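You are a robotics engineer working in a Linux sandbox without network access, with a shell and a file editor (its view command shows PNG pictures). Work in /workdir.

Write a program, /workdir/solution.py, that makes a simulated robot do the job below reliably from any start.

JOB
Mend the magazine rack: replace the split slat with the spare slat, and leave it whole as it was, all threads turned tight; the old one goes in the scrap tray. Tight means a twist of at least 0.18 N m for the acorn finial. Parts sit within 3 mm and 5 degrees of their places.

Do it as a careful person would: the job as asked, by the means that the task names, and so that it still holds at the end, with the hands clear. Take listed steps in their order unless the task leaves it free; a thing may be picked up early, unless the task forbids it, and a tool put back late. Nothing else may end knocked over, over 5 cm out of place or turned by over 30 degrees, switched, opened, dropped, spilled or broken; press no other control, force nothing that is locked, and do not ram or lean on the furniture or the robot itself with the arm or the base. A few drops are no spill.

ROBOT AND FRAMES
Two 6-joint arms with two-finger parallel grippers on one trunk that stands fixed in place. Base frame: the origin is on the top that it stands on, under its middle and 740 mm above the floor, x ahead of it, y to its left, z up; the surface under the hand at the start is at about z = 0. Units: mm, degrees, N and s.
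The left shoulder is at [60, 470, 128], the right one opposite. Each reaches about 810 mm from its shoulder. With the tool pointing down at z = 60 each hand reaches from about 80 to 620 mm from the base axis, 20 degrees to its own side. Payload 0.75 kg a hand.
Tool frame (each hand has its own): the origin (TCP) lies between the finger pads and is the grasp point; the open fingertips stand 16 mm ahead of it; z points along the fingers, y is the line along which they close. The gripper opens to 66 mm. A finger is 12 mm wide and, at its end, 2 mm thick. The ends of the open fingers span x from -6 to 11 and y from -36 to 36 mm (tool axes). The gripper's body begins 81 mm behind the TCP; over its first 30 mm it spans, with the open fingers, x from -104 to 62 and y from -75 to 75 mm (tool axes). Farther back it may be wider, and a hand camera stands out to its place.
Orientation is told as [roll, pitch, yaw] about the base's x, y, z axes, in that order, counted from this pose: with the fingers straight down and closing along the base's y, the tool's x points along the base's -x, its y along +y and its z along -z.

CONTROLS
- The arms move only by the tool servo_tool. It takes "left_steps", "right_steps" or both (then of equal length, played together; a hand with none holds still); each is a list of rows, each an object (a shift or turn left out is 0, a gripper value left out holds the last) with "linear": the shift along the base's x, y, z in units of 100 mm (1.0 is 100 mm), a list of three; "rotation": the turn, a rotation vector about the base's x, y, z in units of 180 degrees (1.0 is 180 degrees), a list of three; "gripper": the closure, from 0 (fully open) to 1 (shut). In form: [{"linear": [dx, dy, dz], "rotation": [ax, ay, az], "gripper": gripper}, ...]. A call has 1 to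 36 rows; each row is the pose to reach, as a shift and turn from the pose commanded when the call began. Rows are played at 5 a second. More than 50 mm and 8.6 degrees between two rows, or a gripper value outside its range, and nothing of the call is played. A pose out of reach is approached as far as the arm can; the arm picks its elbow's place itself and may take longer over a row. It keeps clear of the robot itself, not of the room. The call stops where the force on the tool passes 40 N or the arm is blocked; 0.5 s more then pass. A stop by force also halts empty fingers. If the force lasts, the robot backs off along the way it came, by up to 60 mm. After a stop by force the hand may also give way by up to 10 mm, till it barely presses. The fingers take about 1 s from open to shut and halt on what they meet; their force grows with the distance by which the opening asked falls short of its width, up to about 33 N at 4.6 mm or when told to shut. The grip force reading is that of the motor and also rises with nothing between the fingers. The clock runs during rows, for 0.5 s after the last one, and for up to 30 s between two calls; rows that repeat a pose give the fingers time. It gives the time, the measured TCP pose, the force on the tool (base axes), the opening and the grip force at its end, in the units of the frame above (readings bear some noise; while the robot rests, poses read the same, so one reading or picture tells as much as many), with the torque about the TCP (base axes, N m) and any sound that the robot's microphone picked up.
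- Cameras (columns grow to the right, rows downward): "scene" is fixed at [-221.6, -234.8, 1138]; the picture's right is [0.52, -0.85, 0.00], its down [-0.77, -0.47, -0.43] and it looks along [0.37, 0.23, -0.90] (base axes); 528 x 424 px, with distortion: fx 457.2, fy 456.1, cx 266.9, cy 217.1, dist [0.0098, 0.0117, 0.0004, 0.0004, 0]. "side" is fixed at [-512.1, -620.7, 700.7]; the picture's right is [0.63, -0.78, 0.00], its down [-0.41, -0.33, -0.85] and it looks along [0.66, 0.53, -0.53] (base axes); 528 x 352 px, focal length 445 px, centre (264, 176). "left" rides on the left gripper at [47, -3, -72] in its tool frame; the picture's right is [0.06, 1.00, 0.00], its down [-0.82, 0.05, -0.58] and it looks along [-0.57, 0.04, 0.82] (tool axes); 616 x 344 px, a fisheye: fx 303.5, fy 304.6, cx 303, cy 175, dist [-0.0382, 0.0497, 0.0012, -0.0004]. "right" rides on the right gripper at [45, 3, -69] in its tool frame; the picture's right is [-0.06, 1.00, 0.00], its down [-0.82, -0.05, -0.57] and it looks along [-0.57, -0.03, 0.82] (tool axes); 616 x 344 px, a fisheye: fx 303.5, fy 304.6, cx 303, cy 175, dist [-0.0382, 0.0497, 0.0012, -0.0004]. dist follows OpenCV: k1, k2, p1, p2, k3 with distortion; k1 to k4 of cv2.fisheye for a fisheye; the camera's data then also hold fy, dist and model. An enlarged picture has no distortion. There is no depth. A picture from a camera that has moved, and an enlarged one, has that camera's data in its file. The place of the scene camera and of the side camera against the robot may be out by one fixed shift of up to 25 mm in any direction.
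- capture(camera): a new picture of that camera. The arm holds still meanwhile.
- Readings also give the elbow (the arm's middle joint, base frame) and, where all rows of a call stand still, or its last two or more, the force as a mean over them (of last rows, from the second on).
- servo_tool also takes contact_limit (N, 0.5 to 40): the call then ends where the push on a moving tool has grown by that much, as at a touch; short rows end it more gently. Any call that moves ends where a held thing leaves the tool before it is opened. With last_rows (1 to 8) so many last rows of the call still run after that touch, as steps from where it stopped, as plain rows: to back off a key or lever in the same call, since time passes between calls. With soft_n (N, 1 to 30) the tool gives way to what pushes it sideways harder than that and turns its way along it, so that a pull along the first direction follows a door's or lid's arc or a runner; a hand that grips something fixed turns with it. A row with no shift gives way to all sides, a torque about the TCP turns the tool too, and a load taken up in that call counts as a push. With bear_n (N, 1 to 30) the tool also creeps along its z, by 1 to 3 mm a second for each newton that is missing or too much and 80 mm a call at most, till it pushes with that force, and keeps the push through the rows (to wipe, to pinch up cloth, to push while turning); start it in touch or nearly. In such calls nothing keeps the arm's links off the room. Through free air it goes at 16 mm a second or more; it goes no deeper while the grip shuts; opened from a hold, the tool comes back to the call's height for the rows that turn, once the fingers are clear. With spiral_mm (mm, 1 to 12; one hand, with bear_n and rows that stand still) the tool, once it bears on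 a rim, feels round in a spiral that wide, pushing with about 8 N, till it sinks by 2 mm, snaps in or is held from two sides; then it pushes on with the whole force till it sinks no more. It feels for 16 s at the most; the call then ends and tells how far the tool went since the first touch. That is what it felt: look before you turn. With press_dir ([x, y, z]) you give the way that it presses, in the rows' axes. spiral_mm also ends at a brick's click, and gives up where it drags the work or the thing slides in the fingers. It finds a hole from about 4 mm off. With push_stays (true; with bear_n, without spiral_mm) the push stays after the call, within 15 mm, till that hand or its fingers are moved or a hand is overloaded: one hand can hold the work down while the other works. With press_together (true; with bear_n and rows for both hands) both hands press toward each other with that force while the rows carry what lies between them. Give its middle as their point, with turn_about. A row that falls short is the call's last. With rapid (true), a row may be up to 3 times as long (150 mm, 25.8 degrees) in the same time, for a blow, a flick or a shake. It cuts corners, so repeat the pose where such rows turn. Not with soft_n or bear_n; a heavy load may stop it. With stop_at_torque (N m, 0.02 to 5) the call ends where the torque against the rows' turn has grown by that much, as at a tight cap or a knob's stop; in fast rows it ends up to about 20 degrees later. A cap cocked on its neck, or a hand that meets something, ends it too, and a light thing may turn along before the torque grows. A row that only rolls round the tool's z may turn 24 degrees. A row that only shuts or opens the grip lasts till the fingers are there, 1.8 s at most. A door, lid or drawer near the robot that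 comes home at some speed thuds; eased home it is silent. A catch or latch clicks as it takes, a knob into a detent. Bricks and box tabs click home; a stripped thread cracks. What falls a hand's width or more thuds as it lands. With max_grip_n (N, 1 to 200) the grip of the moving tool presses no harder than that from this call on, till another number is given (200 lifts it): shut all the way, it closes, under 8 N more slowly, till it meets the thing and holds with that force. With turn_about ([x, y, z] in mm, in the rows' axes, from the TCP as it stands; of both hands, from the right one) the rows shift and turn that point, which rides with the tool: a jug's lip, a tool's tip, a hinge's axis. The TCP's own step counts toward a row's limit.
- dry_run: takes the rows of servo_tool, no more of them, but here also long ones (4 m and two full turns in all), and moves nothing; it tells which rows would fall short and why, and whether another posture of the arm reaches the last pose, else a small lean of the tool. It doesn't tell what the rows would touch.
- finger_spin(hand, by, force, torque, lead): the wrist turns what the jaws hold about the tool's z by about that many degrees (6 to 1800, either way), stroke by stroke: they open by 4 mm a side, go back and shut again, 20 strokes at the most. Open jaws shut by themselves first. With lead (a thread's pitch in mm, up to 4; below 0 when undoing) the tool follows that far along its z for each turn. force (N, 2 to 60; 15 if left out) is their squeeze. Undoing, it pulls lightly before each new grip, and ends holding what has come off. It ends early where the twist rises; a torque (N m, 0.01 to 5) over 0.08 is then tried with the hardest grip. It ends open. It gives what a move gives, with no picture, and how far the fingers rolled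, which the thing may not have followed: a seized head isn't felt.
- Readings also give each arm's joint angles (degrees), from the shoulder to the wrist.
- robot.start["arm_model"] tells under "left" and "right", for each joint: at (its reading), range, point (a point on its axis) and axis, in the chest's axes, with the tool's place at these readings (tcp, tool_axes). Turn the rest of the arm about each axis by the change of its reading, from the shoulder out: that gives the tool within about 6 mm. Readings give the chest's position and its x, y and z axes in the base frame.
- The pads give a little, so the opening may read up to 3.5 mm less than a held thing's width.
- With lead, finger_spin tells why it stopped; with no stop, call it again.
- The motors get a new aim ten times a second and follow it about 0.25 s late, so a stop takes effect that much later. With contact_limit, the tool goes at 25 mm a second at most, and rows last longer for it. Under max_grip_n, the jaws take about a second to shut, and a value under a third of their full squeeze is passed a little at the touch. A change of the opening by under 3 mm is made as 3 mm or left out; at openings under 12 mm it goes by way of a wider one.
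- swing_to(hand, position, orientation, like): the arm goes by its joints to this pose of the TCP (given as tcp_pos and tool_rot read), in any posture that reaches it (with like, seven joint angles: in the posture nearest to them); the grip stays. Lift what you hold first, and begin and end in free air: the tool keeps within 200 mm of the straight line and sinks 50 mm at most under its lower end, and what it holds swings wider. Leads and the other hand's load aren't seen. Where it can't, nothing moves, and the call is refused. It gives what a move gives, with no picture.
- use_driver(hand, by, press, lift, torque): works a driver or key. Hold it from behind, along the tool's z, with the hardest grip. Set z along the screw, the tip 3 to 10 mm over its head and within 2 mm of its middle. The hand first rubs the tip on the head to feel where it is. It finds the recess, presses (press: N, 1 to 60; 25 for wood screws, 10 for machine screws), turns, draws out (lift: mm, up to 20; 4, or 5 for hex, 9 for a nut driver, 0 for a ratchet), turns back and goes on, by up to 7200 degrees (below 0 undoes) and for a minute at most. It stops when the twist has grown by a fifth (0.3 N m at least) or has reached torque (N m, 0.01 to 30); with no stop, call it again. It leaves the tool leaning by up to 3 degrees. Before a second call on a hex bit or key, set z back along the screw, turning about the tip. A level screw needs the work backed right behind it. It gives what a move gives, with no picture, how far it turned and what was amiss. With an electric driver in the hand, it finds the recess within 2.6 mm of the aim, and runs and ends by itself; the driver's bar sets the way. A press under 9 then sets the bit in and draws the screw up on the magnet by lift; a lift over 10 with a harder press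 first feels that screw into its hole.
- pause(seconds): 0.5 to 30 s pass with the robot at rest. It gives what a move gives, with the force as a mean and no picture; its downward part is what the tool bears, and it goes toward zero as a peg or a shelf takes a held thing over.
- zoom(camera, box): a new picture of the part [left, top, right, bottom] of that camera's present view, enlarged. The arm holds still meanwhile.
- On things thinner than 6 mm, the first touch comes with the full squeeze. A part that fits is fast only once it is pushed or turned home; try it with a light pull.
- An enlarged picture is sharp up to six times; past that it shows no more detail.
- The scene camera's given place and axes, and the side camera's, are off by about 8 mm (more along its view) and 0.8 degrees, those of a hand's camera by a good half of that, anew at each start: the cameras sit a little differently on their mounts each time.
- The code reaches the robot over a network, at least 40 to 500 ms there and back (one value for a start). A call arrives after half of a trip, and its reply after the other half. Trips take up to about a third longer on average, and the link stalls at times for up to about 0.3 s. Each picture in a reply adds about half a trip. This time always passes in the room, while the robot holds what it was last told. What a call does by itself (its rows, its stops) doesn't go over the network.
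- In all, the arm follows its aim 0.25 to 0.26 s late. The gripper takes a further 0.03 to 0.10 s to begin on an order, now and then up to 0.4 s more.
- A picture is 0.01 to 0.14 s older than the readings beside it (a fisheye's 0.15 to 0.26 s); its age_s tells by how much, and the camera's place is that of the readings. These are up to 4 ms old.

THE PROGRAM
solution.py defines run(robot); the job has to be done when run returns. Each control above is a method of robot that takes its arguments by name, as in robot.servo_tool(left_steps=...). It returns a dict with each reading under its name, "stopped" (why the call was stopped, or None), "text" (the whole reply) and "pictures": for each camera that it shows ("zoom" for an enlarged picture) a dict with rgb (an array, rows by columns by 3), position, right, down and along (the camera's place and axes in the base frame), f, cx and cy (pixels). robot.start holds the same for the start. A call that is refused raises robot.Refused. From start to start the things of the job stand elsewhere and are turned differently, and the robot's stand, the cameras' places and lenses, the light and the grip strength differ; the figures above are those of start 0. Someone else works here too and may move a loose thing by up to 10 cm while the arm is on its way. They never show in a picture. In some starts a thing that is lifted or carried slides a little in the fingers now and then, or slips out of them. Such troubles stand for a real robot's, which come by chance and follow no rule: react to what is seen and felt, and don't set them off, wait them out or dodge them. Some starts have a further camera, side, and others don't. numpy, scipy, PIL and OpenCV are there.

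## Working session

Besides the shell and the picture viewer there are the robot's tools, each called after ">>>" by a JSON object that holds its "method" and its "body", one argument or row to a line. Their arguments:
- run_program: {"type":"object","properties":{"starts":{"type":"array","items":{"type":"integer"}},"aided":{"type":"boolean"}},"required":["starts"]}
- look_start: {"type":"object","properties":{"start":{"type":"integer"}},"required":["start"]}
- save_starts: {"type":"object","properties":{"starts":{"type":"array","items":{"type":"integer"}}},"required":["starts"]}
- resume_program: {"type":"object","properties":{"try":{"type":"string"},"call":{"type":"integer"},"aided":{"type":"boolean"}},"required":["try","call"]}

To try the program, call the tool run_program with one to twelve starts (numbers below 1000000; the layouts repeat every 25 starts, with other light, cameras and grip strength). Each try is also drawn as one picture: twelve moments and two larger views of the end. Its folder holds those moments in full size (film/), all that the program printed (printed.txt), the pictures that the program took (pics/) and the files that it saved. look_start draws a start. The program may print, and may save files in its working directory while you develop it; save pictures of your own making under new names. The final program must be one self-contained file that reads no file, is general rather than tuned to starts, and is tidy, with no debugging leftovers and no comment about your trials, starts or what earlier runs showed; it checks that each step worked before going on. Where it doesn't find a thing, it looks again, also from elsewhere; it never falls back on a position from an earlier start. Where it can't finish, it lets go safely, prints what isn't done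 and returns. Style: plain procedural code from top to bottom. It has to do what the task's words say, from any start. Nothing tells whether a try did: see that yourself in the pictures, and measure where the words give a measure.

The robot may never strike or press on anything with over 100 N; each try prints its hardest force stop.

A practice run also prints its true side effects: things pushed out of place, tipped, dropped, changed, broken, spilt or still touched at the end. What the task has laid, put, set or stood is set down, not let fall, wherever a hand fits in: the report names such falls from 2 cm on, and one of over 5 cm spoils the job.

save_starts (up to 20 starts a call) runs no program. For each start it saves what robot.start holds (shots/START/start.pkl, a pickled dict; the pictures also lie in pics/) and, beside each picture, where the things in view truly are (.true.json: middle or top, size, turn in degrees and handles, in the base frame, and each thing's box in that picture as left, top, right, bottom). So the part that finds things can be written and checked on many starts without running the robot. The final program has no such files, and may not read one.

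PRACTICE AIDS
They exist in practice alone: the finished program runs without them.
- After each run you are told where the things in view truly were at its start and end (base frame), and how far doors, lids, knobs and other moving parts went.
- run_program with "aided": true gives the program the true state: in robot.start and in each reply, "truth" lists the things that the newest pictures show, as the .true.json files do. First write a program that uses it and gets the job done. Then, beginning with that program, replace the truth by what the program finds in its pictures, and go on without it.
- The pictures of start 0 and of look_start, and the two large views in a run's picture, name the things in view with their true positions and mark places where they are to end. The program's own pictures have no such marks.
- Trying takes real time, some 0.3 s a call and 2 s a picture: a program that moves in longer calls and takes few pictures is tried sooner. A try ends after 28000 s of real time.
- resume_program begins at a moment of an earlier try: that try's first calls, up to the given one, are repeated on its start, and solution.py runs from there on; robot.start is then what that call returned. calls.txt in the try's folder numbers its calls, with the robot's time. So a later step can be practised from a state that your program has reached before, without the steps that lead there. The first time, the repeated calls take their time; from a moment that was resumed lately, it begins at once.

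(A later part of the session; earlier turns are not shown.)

```bash
cd /workdir; ls; wc -l src/*
```

```text
__pycache__
ba.py
build.py
cal.pkl
dev.py
dev_solution.py
devrun.py
e1.py
e2.py
e3.py
e4.py
e5.py
ed.py
final_v1.py
final_v2.py
lay.py
lib0.py
lint.py
mont.py
mv.py
pics
runs
shots
sl.py
solution.py
src
src_v1
src_v10
src_v2
src_v3
src_v4
src_v5
src_v6
src_v7
src_v8
src_v9
st.py
st2.py
start0
summ.py
t1.py
t10.py
t11.py
t12.py
t13.py
t14.py
t15.py
t16.py
t17.py
t18.py
t19.py
t2.py
t20.py
t21.py
t22.py
t23.py
t24.py
t25.py
t26.py
t27.py
t28.py
t29.py
t3.py
t30.py
t31.py
t32.py
t33.py
t4.py
t5.py
t6.py
t7.py
t8.py
t9.py
test_fallen.py
test_inject.py
tr.py
tz.py
v
    8 src/_head.txt
  123 src/a_geom.py
  194 src/b_fit.py
  119 src/c_things.py
  270 src/d_world.py
  226 src/e_motion.py
  164 src/f_find.py
  178 src/g_room.py
  622 src/h_skills.py
  173 src/i_job.py
 2077 total
```

```bash
cd /workdir; cat src/h_skills.py
```

```text
# ---------------------------------------------------------------- looking with the hands

# Places (as for the left hand), yaws and leans from which a hand's camera overlooks the bench.
LOOKOUTS = [((330, 330, 320), -150, 0), ((360, 170, 330), -195, 0), ((190, 400, 320), -20, 15), ((230, 190, 330), 50, 10),
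            ((330, 200, 330), -45, 10)]
JOSTLE = np.array([1.5, 1.5, 0, 0, 0, 0.5])


def other_hand(hand):
    return HANDS[hand == "left"]


def look(world, camera, *names, points=None):
    """Takes a picture and fits the named things to it. Tells for each of them whether it is there."""
    picture = snap(world, camera, points)
    return [sight(world, picture, name, least=LEAST_SHARE[kind(name)]) > 0 for name in names]


def rest(world, hand):
    tool = tool_pose((250, SIDE[hand] * 400, 340), -40 * SIDE[hand])
    if np.linalg.norm(located(world, hand)[:3, 3] - tool[:3, 3]) > 30:
        travel(world, hand, tool, within=15)


def lookouts(world, name):
    """The cameras to search with, and the hands' poses for it; first those near the last place of name."""
    fixed = [(camera, None) for camera in world["lens"] if camera not in HANDS]
    views = [(hand, tool_pose((x, SIDE[hand] * y, z), SIDE[hand] * yaw, lean))
             for (x, y, z), yaw, lean in LOOKOUTS for hand in HANDS]
    if name in world["frames"]:
        last = at_height(located(world, name), 340)[:3, 3]
        near = [(hand, tool_pose(last - 70 * turn(Z * yaw) @ X, yaw)) for hand in HANDS for yaw in range(0, 360, 90)]
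        near = sorted((view for view in near if leeway(world, *view) > 5), key=lambda view: -leeway(world, *view))
        views = near[:3] + sorted(views, key=lambda view: -SIDE[view[0]] * last[1])
    return fixed + views if name in ("rack", "leaflet") else views + fixed


def search(world, name):
    """Searches the bench for name, from one place after another. Tells whether it was found."""
    for camera, tool in lookouts(world, name):
        if tool is not None:
            rest(world, other_hand(camera))
            if not held_by(world, camera):
                set_grip(world, camera, FULL_OPENING)
            travel(world, camera, within_reach(world, camera, tool), within=15)
        picture = snap(world, camera)
        for landmark in ("rack", "leaflet"):
            if landmark != name and landmark in world["shapes"]:
                sight(world, picture, landmark, least=0.45)
        if spot(world, picture, name):
            return True
    return False


def find(world, name):
    if not search(world, name):
        raise RuntimeError(f"the {name} was not found")


def see_loose(world, hand, name, slack=24):
    """Looks at a thing on the bench, which someone may have moved. Tells whether it is in the picture, in the same posture."""
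    picture = snap(world, hand)
    return (still_there(world, picture, name, slack) or spot(world, picture, name)) and name in world["shapes"]


def in_tray(world, name):
    """Looks into the tray. Tells whether a good length of pale wood shows on its floor."""
    floor = bench_grid((-52, -147), (53, 148), 3.0) + Z * (TRAY_FLOOR + 10)
    rest(world, "right")
    set_grip(world, "left", FULL_OPENING)
    for back, yaw in (((190, 60, 320), -160), ((60, 190, 320), -100)):
        view = tool_pose(located(world, "tray")[:3, 3] + back, yaw)
        travel(world, "left", within_reach(world, "left", view), within=15)
        picture = snap(world, "left")
        if not (still_there(world, picture, "tray") or spot(world, picture, "tray")):
            find(world, "tray")
            continue
        pale = look_up(world, picture, likeness(world, picture, name, "tray"), carry(located(world, "tray"), floor))
        log('TRAY', np.any(pale > 0.5, axis=0).mean(), np.mean(pale > 0.5))
        if np.any(pale > 0.5, axis=0).mean() > 0.5:
            return True
    return False


def jostled(world, amount=1.0):
    loosen(world, "rack", amount * JOSTLE)


def note_fitted(world, name, fitted):
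    """A fitted part counts as a piece of the rack."""
    if fitted:
        lose_track(world, name)
    world["fitted"] = world["fitted"] | {name} if fitted else world["fitted"] - {name}
    world["shapes"]["rack"] = rack_solids(world["fitted"])


def rack_seen(world, hand):
    """Looks at the rack, which may have been nudged. Tells whether it is there."""
    return sight_anew(world, snap(world, hand), "rack", JOSTLE, 0.3)


def see_rack(world, hand):
    if not rack_seen(world, hand):
        raise RuntimeError("the rack is not where it was")


def see_held(world, hand, name):
    """Looks how the part lies in the fingers now. Tells whether it is still deep in them, and not tipped."""
    bar = kind(name) in BARS
    doubts = (0, 1.5, 1.5, 2 * bar, 0, 0)
    loosen(world, name, doubts)
    seen = sight_anew(world, snap(world, hand), name, doubts, LEAST_SHARE[kind(name)])
    slip = offset(inverse(world["gripped"][hand]), inverse(world["frames"][name]))
    log('HELD', seen, slip)
    return slip[2] > -9 and (not bar or seen and abs(slip[4]) < 8)


def calibrate(world, hand):
    """Learns the errors of an arm and its camera from views of its own fingers, against the pale bench, and of the rack."""
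    side, seen = SIDE[hand], 0
    regain_command(world, hand)
    for x, y, yaw in ((300, 340, -10), (300, 340, -35), (340, 230, 0), (280, 400, -20)):
        travel(world, hand, tool_pose((x, side * y, 330), side * yaw), within=15)
        seen += sight_fingers(world, snap(world, hand), hand) > 0
        if seen == 2:
            break
    if not seen:
        raise RuntimeError(f"the {hand} camera does not make out the fingers")
    seen = 0
    for (x, y, z), yaw, lean in (((170, 300, 340), 110, 15), ((210, 200, 330), 130, 5), ((110, 170, 320), 90, 15),
                                 ((130, 260, 330), 80, 0)):
        view = located(world, "rack") @ tool_pose((x, side * y, z), -side * yaw, lean)
        travel(world, hand, within_reach(world, hand, view), within=10)
        seen += sight(world, snap(world, hand), "rack") > 0
    if seen < 2:
        raise RuntimeError(f"the {hand} camera does not make out the rack")


def blemishes(world, picture):
    """For each slat, how red the reddest spot on its inner face is and how dark its darkest streak."""
    ys, zs = np.arange(-100, 101, 1.5), np.arange(-6, 6.1, 1.0)
    rack = relation(world, "picture", "rack")[0]
    smooth = cv2.GaussianBlur(shades(picture), (0, 0), 1.5)
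    covers = placed(world["shapes"]["rack"], rack) + [
        part for hand in HANDS for part in placed(shape_of(world, hand)[:6], relation(world, "picture", hand)[0])]
    result = np.zeros((6, 2))
    for level in range(6):
        points = carry(rack @ slat_seat(level), [(6, y, z) for y in ys for z in zs])
        pixels = project(picture, points)
        shown = inside(picture, pixels) & (cast(covers, unit(points))[0] > np.linalg.norm(points, axis=1) - 1)
        if shown.sum() > 200:
            values = sample(smooth, pixels[shown])
            values -= np.median(values, 0)
            result[level] = np.sort(values[:, 1])[-12], -np.sort(values[:, 0])[40]
    return result


def split_level(world):
    """Which slat is the split one, counted from the lowest."""
    face = [(6, y, z) for y in (-110, 110) for z in (SLAT_FLOOR, POST_TOP)]
    for hand, y, yaw in (("right", -80, 160), ("left", 80, -160), ("right", -20, 175)):
        rest(world, other_hand(hand))
        travel(world, hand, within_reach(world, hand, located(world, "rack") @ tool_pose((140, y, 300), yaw)), within=8)
        see_rack(world, hand)
        marks = blemishes(world, snap(world, hand, carry(located(world, "rack"), face)))
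        log('MARKS', marks.T)
        scores = marks @ (1, 0.2)
        if np.diff(np.sort(scores))[-1] > 0.15:
            return int(scores.argmax())
    raise RuntimeError("no slat looks split")


# ---------------------------------------------------------------- taking and letting go

def close_on(world, hand, name):
    """Shuts the fingers. If they hold the part, it lies squarely between them and moves with them."""
    set_grip(world, hand, 0)
    if not holds(world, hand, name):
        return False
    if form(name) == "finial":
        yaw = heading(inverse(located(world, name)) @ located(world, hand) @ inverse(grip_on(name, hand)))
        world["frames"][name] = world["frames"][name] @ spin(Z * yaw)
    hang(world, name, hand)
    frame = world["frames"][name]
    frame = spin(np.degrees(np.cross(frame[:3, 0], Y * np.sign(frame[1, 0])))) @ frame
    frame[1, 3] = 0
    force_onto(world, name, frame, np.array([0, 1, 1, 1, 0, 0]), (0.2, 0.5, 0.5, 0.3, 0.4, 0.2))
    world["gripped"][hand] = frame
    return True


def open_for(world, hand, name):
    set_grip(world, hand, WIDTH[form(name)] + GRIP_SPARE)


def relax(world, hand):
    """Takes the strain out of the arm, so that it does not spring when the fingers open."""
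    move(world, hand, located(world, hand), free=False)


def let_go(world, hand, name):
    """Opens the fingers and draws them up, clear of the part."""
    open_for(world, hand, name)
    reach(world, hand, raised(located(world, hand), 55), step=15, within=6)


def tool_for(world, name, frame):
    """The pose of the holding hand that brings its part to frame."""
    return frame @ inverse(world["frames"][name])


def lower(world, hand, name, frame):
    """Lowers the part until it rests at frame, and lets go."""
    reach(world, hand, tool_for(world, name, raised(frame, 14)), step=12, within=3)
    move(world, hand, tool_for(world, name, raised(frame, -3.5)), step=3, free=False)
    relax(world, hand)
    place = located(world, name)
    define(world, name, upright(*place[:2, 3], frame[2, 3], heading(place)), (2, 3, 0.3, 0.1, 0.1, form(name) != "finial"))
    let_go(world, hand, name)


def come_down_on(world, hand, name, grip):
    """Lowers the open fingers around a part on the bench, as long as it stays where it was."""
    planned = located(world, name)
    travel(world, hand, raised(planned @ grip, 90), within=5)
    for height, slack in ((35, 11), (0, 60), (None, 60)):  # From close by, the end of a bar shows poorly.
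        if not see_loose(world, hand, name, slack):
            return False
        if form(name) == "finial":
            world["frames"][name][:3, :3] = planned[:3, :3]
        found = upright(*located(world, name)[:3, 3], heading(located(world, name)))
        moved, planned = offset(planned, found), found
        if np.linalg.norm(moved[:3]) > (4 if height is None else 15) or abs(moved[5]) > (8 if kind(name) in BARS else 20):
            return False
        if height is not None:
            reach(world, hand, raised(planned @ grip, height), step=12, within=2)
        loosen(world, name, ON_BENCH * (1, 2, 0, 0, 0, 0.5 * (kind(name) in BARS)))
    world["frames"][name] = planned
    return True


def make_room(world, name, hands, room_left):
    """Slides the rack away from a part if it is the rack that keeps the hands off it. Tells whether it did."""
    wider, hand, frame, grip = choose_grip(world, name, hands, obstacles(world, name, "rack"))
    if wider > room_left + 3:
        slide_rack(world, *plan_slide(world, places_clear_of(world, hand, name, frame @ grip))[1:], 4)
    elif room_left < -8:
        lose_track(world, name)
        raise RuntimeError(f"there is no room to take the {name}")
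    return wider > room_left + 3


def take_from_bench(world, name, hands):
    """Grips a part that stands or lies on the bench and lifts it. Gives the one of the hands that holds it."""
    for _ in range(5):
        if not any(posture in world["shapes"] for posture in postures(name)):
            find(world, name)
        name = next(posture for posture in postures(name) if posture in world["shapes"])
        room_left, hand, frame, grip = choose_grip(world, name, hands, obstacles(world, name))
        log('GRIP', name, room_left, hand, frame[:3, 3], heading(frame), grip[:3, 3], turn_of(grip @ inverse(grip_on(name, hand))))
        if room_left < 0 and make_room(world, name, hands, room_left):
            continue
        if np.linalg.norm((located(world, other_hand(hand)) - located(world, name))[:2, 3]) < 330:
            rest(world, other_hand(hand))
        stand(world, name, frame, 6, 3)
        open_for(world, hand, name)
        if come_down_on(world, hand, name, grip) and close_on(world, hand, name):
            place = located(world, name)
            reach(world, hand, raised(located(world, hand), 40), step=8, within=6)
            if see_held(world, hand, name):
                return hand
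            lower(world, hand, name, upright(*place[:2, 3], STANDS_AT[form(name)], heading(place)))
        else:
            let_go(world, hand, name)
    raise RuntimeError(f"the {name} could not be picked up")


def hand_over(world, giver, name):
    """Passes a slat that is held by its edges to the other hand, which takes it by its faces."""
    taker, fallen, side = other_hand(giver), held_by(world, giver), SIDE[giver]
    along = 107 - side * inverse(world["frames"][fallen])[1, 3]
    rest(world, taker)
    open_for(world, taker, name)
    offered = upright(260, 0, 320, -30 * side) @ spin(-X * 45 * side) @ spin(Z * 90 * side)
    travel(world, giver, tool_for(world, fallen, offered), within=5)
    for back, approach in ((80, travel), (35, reach), (0, reach)):
        grip = spin(-Y * 90) @ raised(grip_on(name, taker, along), back)
        approach(world, taker, located(world, fallen) @ grip, within=2.5)
        sight_anew(world, snap(world, taker), fallen, (0.3, 2, 1, 1.5, 1, 0.5), 0.25)
    define(world, name, spin(-Y * 90), np.ones(6), fallen)
    if not close_on(world, taker, name):
        lose_track(world, name)
        raise RuntimeError(f"the {taker} hand did not get hold of the {name}")
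    world["shapes"][name] = SLAT
    lose_track(world, fallen)
    open_for(world, giver, fallen)
    reach(world, giver, located(world, giver) @ shift(z=-70), step=15, within=8)
    rest(world, giver)
    see_held(world, taker, name)
    return taker


def set_down(world, hand, name, frame):
    travel(world, hand, tool_for(world, name, raised(frame, 70)), within=5)
    see_held(world, hand, name)
    lower(world, hand, name, frame)


def park(world, hand):
    name = held_by(world, hand)
    set_down(world, hand, name, parking_place(world, hand, name))
    if not see_loose(world, hand, name):
        find(world, name)


def stand_up(world, hand, name):
    """Swings a finial that was picked up from its side onto its foot. How it then stands has to be seen afresh."""
    lose_track(world, held_by(world, hand))
    world["gripped"][hand] = world["gripped"][hand] @ TOPPLED["finial"]
    define(world, name, world["gripped"][hand], (0.2, 1, 1, 0.3, 0.3, 0.3), hand)
    world["shapes"][name] = FINIAL
    set_down(world, hand, name, parking_place(world, hand, name))
    find(world, name)


# ---------------------------------------------------------------- sliding the rack

MOST_LEAD = np.array([26, 26, 0, 0, 0, 6])


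def drag(world, hand, goal, within):
    """Draws the held rack to the goal in short steps. The arm gives, so its aim is led by what it trails."""
    first, grip = located(world, "rack"), relation(world, "rack", hand)[0]
    count, lead, held = strides(first, goal, 20, 3), np.zeros(6), grip
    for k in range(1, count + 12):
        aim = between(first, goal, min(k / count, 1)) @ shift(DEPTH)
        if move(world, hand, nudged(aim, lead) @ shift(-DEPTH) @ grip, step=8, swing=2, free=False):
            raise RuntimeError("the rack does not slide")
        rail = located(world, hand) @ inverse(held) @ shift(DEPTH, 0, RAIL_TOP)
        stand(world, "rack", upright(*rail[:3, 3], heading(rail)) @ shift(-DEPTH), 3, 1.5)
        if k >= count:
            see_rack(world, hand)
            held = relation(world, "rack", hand)[0]
        miss = offset(located(world, "rack") @ shift(DEPTH), aim) * ON_BENCH
        log('drag', k, count, 'miss', miss[[0, 1, 5]], 'lead', lead[[0, 1, 5]])
        size = np.linalg.norm(miss * (1, 1, 0, 0, 0, 3))
        if k >= count and size < within:
            return
        lead = np.clip(lead + miss * (0.6 + 1.5 / max(size, 1.5)), -MOST_LEAD, MOST_LEAD)


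def slide_rack(world, hand, stops, within):
    """Holds the rack by its fixed rail and slides it over the bench through the stops."""
    grip = rack_grip(hand)
    rest(world, other_hand(hand))
    set_grip(world, hand, FULL_OPENING)
    travel(world, hand, raised(located(world, "rack") @ grip, 45), within=3)
    see_rack(world, hand)
    reach(world, hand, located(world, "rack") @ grip, step=12, within=2)
    see_rack(world, hand)
    set_grip(world, hand, 0)
    if not holds(world, hand, "rail"):
        raise RuntimeError("the rack could not be gripped")
    jostled(world)
    see_rack(world, hand)
    drag(world, hand, stops[0], 12)
    drag(world, hand, stops[1], within)
    relax(world, hand)
    let_go(world, hand, "rail")
    jostled(world)
    see_rack(world, hand)
    log('SLID', offset(stops[1], located(world, "rack")))


# ---------------------------------------------------------------- the rail and the slats

# By how much a seated part seems to lie off its seat, in the rack's axes (as when the left hand holds it).
SEEN_OFF = {"slat": (-0.6, 0.5), "rail": (-0.8, 1.0), "finial": (-0.4, 0.0)}


def mounted(world, name, seat, doubts):
    define(world, name, seat, doubts, "rack")
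    world["shapes"][name] = SHAPES[form(name)]
    note_fitted(world, name, False)


def take_bar(world, hand, name):
    """Draws the rail or the uppermost slat straight up and out of the rack. Tells whether it was there."""
    grip = raised(world["frames"][name], 2.5) @ grip_on(name, hand)
    rest(world, other_hand(hand))
    open_for(world, hand, name)
    travel(world, hand, located(world, "rack") @ raised(grip, 40), within=3)
    see_rack(world, hand)
    reach(world, hand, located(world, "rack") @ grip, step=12, within=1.5)
    see_rack(world, hand)
    if not close_on(world, hand, name):
        return False
    stopped = move(world, hand, raised(located(world, hand), STUD_TOP + 35 - grip[2, 3]), step=6, free=False)
    if stopped:
        raise RuntimeError(f"the {name} does not come out: {stopped}")
    jostled(world)
    see_rack(world, hand)
    return True


def stand_by(world, hand, rise=0.0):
    """Brings this hand to where it watches the other one's work on the rack."""
    view = raised(located(world, "rack") @ viewpoint(hand), rise)
    miss = offset(view, located(world, hand))
    if np.abs(miss).max() > 70 or np.abs(miss[3:]).max() > 10:
        set_grip(world, hand, FULL_OPENING)
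        travel(world, hand, view, within=8)
    elif np.linalg.norm(miss[:3]) > 15:
        reach(world, hand, view, within=8)
    see_rack(world, hand)


def sight_end(world, picture, name):
    """The sides of a bar look alike all along it, so its nearer end is checked by itself and, if need be, sought."""
    frame = relation(world, "picture", name)[0]
    end, *others = sorted(PIECES[kind(name)], key=lambda piece: np.linalg.norm(carry(frame, piece["ends"].mean((0, 1)))))
    best, known = max(sight(copied(world), picture, name, [end], others, least=0.1) + 0.1, 0.35), world
    for slide in range(-48, 49, 8) if best < 0.5 else []:
        trial = copied(world)
        trial["frames"][name] = world["frames"][name] @ shift(y=slide)
        loosen(trial, name, (0, 4, 0, 0, 0, 0))
        share = sight(trial, picture, name, [end], others)
        if share > best:
            best, known = share, trial
    log('END', name, '%.2f' % best, '%.1f' % offset(located(world, name), located(known, name))[1])
    world.update(known)


def watch(world, hand, name, rim, doubts, rise=0.0):
    """Sees, from the other hand and then from the holding one, how the part stands to the rack."""
    viewer, bar = other_hand(hand), kind(name) in BARS
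    y = SIDE[viewer] * 120 if bar else world["seats"][name][1, 3]
    heights = (rim - 20, relation(world, "rack", name)[0][2, 3] + (25 if bar else 45))
    near = carry(located(world, "rack"), [(x, y + dy, z) for x in (-20, 20) for dy in (-30, 30) for z in heights])
    jostled(world, 0.7)
    loosen(world, name, doubts)
    for more in (0, 25, 50):
        stand_by(world, viewer, rise + more)
        picture = snap(world, viewer, near)
        if sight(world, picture, "rack", least=0.25) and sight_anew(world, picture, name, doubts, 0.23 if bar else 0.15):
            break
    else:
        raise RuntimeError(f"the {name} cannot be made out over the rack")
    if bar:
        sight_end(world, picture, name)
    look(world, hand, "rack", name)
    if bar:
        look(world, hand, "rack", name, points=near)


def misfit(world, name, seat):
    """How far the ends of the held part lie from where they are in its seat, in the rack's axes."""
    ends = np.array([-Y, Y]) * SLAT_END * (kind(name) in BARS)
    return carry(relation(world, "rack", name)[0], ends) - carry(seat, ends)


def rock_down(world, hand, name, drop):
    """Lowers the part while the wrist sways a little, so that it slips in wherever it meets a rim."""
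    tool, rack = located(world, hand), located(world, "rack")
    wrist = carry(tool, -Z * HAND_LENGTH)
    count = 6 * int(np.ceil(drop / 4.2))
    stops = []
    for k in range(1, count + 1):
        sway = 0.6 * np.sin(k * np.pi / 3) * rack[:3, 0]
        if kind(name) == "finial":
            sway = 0.6 * sway + 0.35 * np.sin(k * np.pi / 6) * rack[:3, 1]
        stops.append(raised(spin(sway, wrist) @ tool, -drop * k / count))
    move(world, hand, *stops, free=False)


def enter(world, hand, name, seat, rim, depth):
    """Brings the part over its seat and feeds it in, past the height rim where it would catch."""
    rise = rim + STANDS_AT[form(name)] - seat[2, 3]
    seat = shift(*np.multiply(SEEN_OFF[kind(name)], (1, SIDE[hand]))) @ seat

    def aim(height):
        return tool_for(world, name, located(world, "rack") @ raised(seat, rise + height))

    stand_by(world, other_hand(hand), STUD_TOP + 12 - rim)
    travel(world, hand, overhead(world, hand, aim(0)), within=8)
    if not see_held(world, hand, name):
        raise RuntimeError(f"the {name} has slid in the fingers")
    reach(world, hand, aim(STUD_TOP + 18 - rim), step=15, within=3)
    watch(world, hand, name, rim, (0.1, 5, 2.5, 3, 0.5, 0.2), STUD_TOP + 12 - rim)
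    if not well_held(world, hand, name):
        raise RuntimeError(f"the {name} lies askew in the fingers")
    for _ in range(6):
        for _ in range(4):
            height = relation(world, "rack", name)[0][2, 3] - seat[2, 3] - rise
            reach(world, hand, aim(max(height, 6)), aim(6), step=8, within=0.7, tries=4)
            watch(world, hand, name, rim, (0.05, 0.7, 0.7, 0.7, 0.2, 0.1))
            miss = misfit(world, name, seat)
            log('HOVER', miss.ravel() - [0, 0, rise] * 2)
            if np.abs(miss[:, :2]).max() < 1.1 and np.ptp(miss[:, 2]) < 3:
                break
        rock_down(world, hand, name, miss[:, 2].mean() - rise + depth)
        watch(world, hand, name, rim, (0.2, 1, 3, 2.5, 0.5, 0.3))
        miss = misfit(world, name, seat)
        log('DOWN', miss.ravel() - [0, 0, rise] * 2)
        if miss[:, 2].max() < rise - 2.8:
            return
        reach(world, hand, raised(located(world, hand), 20), step=5, within=4)
        watch(world, hand, name, rim, (0.2, 1.5, 2.5, 2.5, 0.5, 0.3))
    raise RuntimeError(f"the {name} does not go into its place")


def fit_bar(world, hand, name):
    """Feeds a slat into its grooves, or the rail onto its studs, and lowers it home."""
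    seat = world["seats"][name]
    enter(world, hand, name, seat, POST_TOP if kind(name) == "slat" else STUD_TOP, 12)
    for _ in range(3):
        move(world, hand, tool_for(world, name, located(world, "rack") @ raised(seat, -2.5)), step=4, free=False)
        loosen(world, name, (0.2, 1, 2, 1.5, 0.5, 0.3))
        jostled(world)
        for camera in (other_hand(hand), hand):
            look(world, camera, "rack", name)
        miss = misfit(world, name, seat)
        log('HOME', miss.ravel())
        if miss[:, 2].mean() < 2 and np.abs(miss).max() < 5:
            break
    else:
        raise RuntimeError(f"the {name} does not go home")
    relax(world, hand)
    note_fitted(world, name, True)
    let_go(world, hand, name)
    jostled(world)
    see_rack(world, hand)


# ---------------------------------------------------------------- the finials

STROKE, TIGHT_TWIST = 150.0, 0.35
STROKE_RISE = PITCH * STROKE / 180


def finial_gap(world, hand, name, expected):
    """Centres the open fingers on the finial that stands on its stud. Gives how high it stands over the rail."""
    roll(world, hand, -wrist_angle(world, hand))
    mounted(world, name, raised(world["seats"][name], np.clip(expected, 0, LOOSE_GAP)), (0.3, 0.3, 1.6, 1, 1, 0))
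    jostled(world)
    see_rack(world, hand)
    for points in (None, carry(located(world, name), [(-35, 0, -25), (35, 0, 55)])):
        look(world, other_hand(hand), "rack", name, points=points)
    gap = world["frames"][name][2, 3] - RAIL_TOP
    place = carry(located(world, "rack") @ world["seats"][name], Z * (gap + GRIP_HEIGHT["finial"]))
    reach(world, hand, tool_pose(place, tool_yaw(located(world, hand))), step=10, within=1.5)
    log('GAP', expected, gap)
    return gap


def regrip(world, hand, name, angle):
    roll(world, hand, angle - wrist_angle(world, hand))
    set_grip(world, hand, 0)
    return holds(world, hand, name)


def unscrew(world, hand, name):
    """Turns the finial off its stud, stroke by stroke, and lifts it. Tells whether it was there."""
    stand_by(world, other_hand(hand))
    open_for(world, hand, name)
    travel(world, hand, located(world, name) @ tool_pose(Z * 70, -90 * SIDE[hand]), within=3)
    see_rack(world, hand)
    reach(world, hand, located(world, name) @ tool_pose(Z * GRIP_HEIGHT["finial"], -90 * SIDE[hand]), step=10, within=1.5)
    gap = world["frames"][name][2, 3] - RAIL_TOP
    for _ in range(7):
        for _ in range(3):
            if not regrip(world, hand, name, -STROKE):
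                return False
            roll(world, hand, 2 * STROKE)
            open_for(world, hand, name)
        before, gap = gap, finial_gap(world, hand, name, gap + 3 * STROKE_RISE)
        if before > LOOSE_GAP - 2 and gap < before + 2 * STROKE_RISE and close_on(world, hand, name):
            reach(world, hand, raised(located(world, hand), 30), step=4, within=5)
            jostled(world)
            see_rack(world, hand)
            see_held(world, hand, name)
            return True
    raise RuntimeError(f"the {name} does not come undone")


def tighten(world, hand):
    """Turns on in small steps while the twist grows. Tells whether the finial has come tight."""
    twists = []
    while len(twists) < 14 and max(twists, default=0) < TIGHT_TWIST:
        roll(world, hand, -3, step=1)
        twists.append(-np.dot(world["reading"][hand + "_wrist_torque"], located(world, hand)[:3, 2]))
    log('TWISTS', np.array(twists))
    return twists[-1] >= TIGHT_TWIST or np.median(twists[-7:]) > 0.25


def screw_on(world, hand, name):
    """Sets the finial on its stud and turns it down, stroke by stroke, until it is tight."""
    enter(world, hand, name, world["seats"][name] @ spin(-Z * 90), STUD_TOP, 7)
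    relax(world, hand)
    gap = LOOSE_GAP
    mounted(world, name, raised(world["seats"][name], gap), np.ones(6))
    for stroke in range(16):
        begun = wrist_angle(world, hand)
        stopped = roll(world, hand, -STROKE - begun, step=12, stop_at_torque=0.12)
        gap -= PITCH * (begun - wrist_angle(world, hand)) / 360
        log('STROKE', stroke, wrist_angle(world, hand), world["reading"][hand + "_wrist_torque"], stopped)
        open_for(world, hand, name)
        if stopped or stroke % 3 == 0:
            gap = finial_gap(world, hand, name, gap)
        if stopped and gap < 1.5:
            tight = regrip(world, hand, name, 30) and tighten(world, hand)
            open_for(world, hand, name)
            if tight:
                note_fitted(world, name, True)
                let_go(world, hand, name)
                return
        if not regrip(world, hand, name, STROKE):
            lose_track(world, name)
            raise RuntimeError(f"the {name} is not on its stud")
    raise RuntimeError(f"the {name} does not come tight")
```

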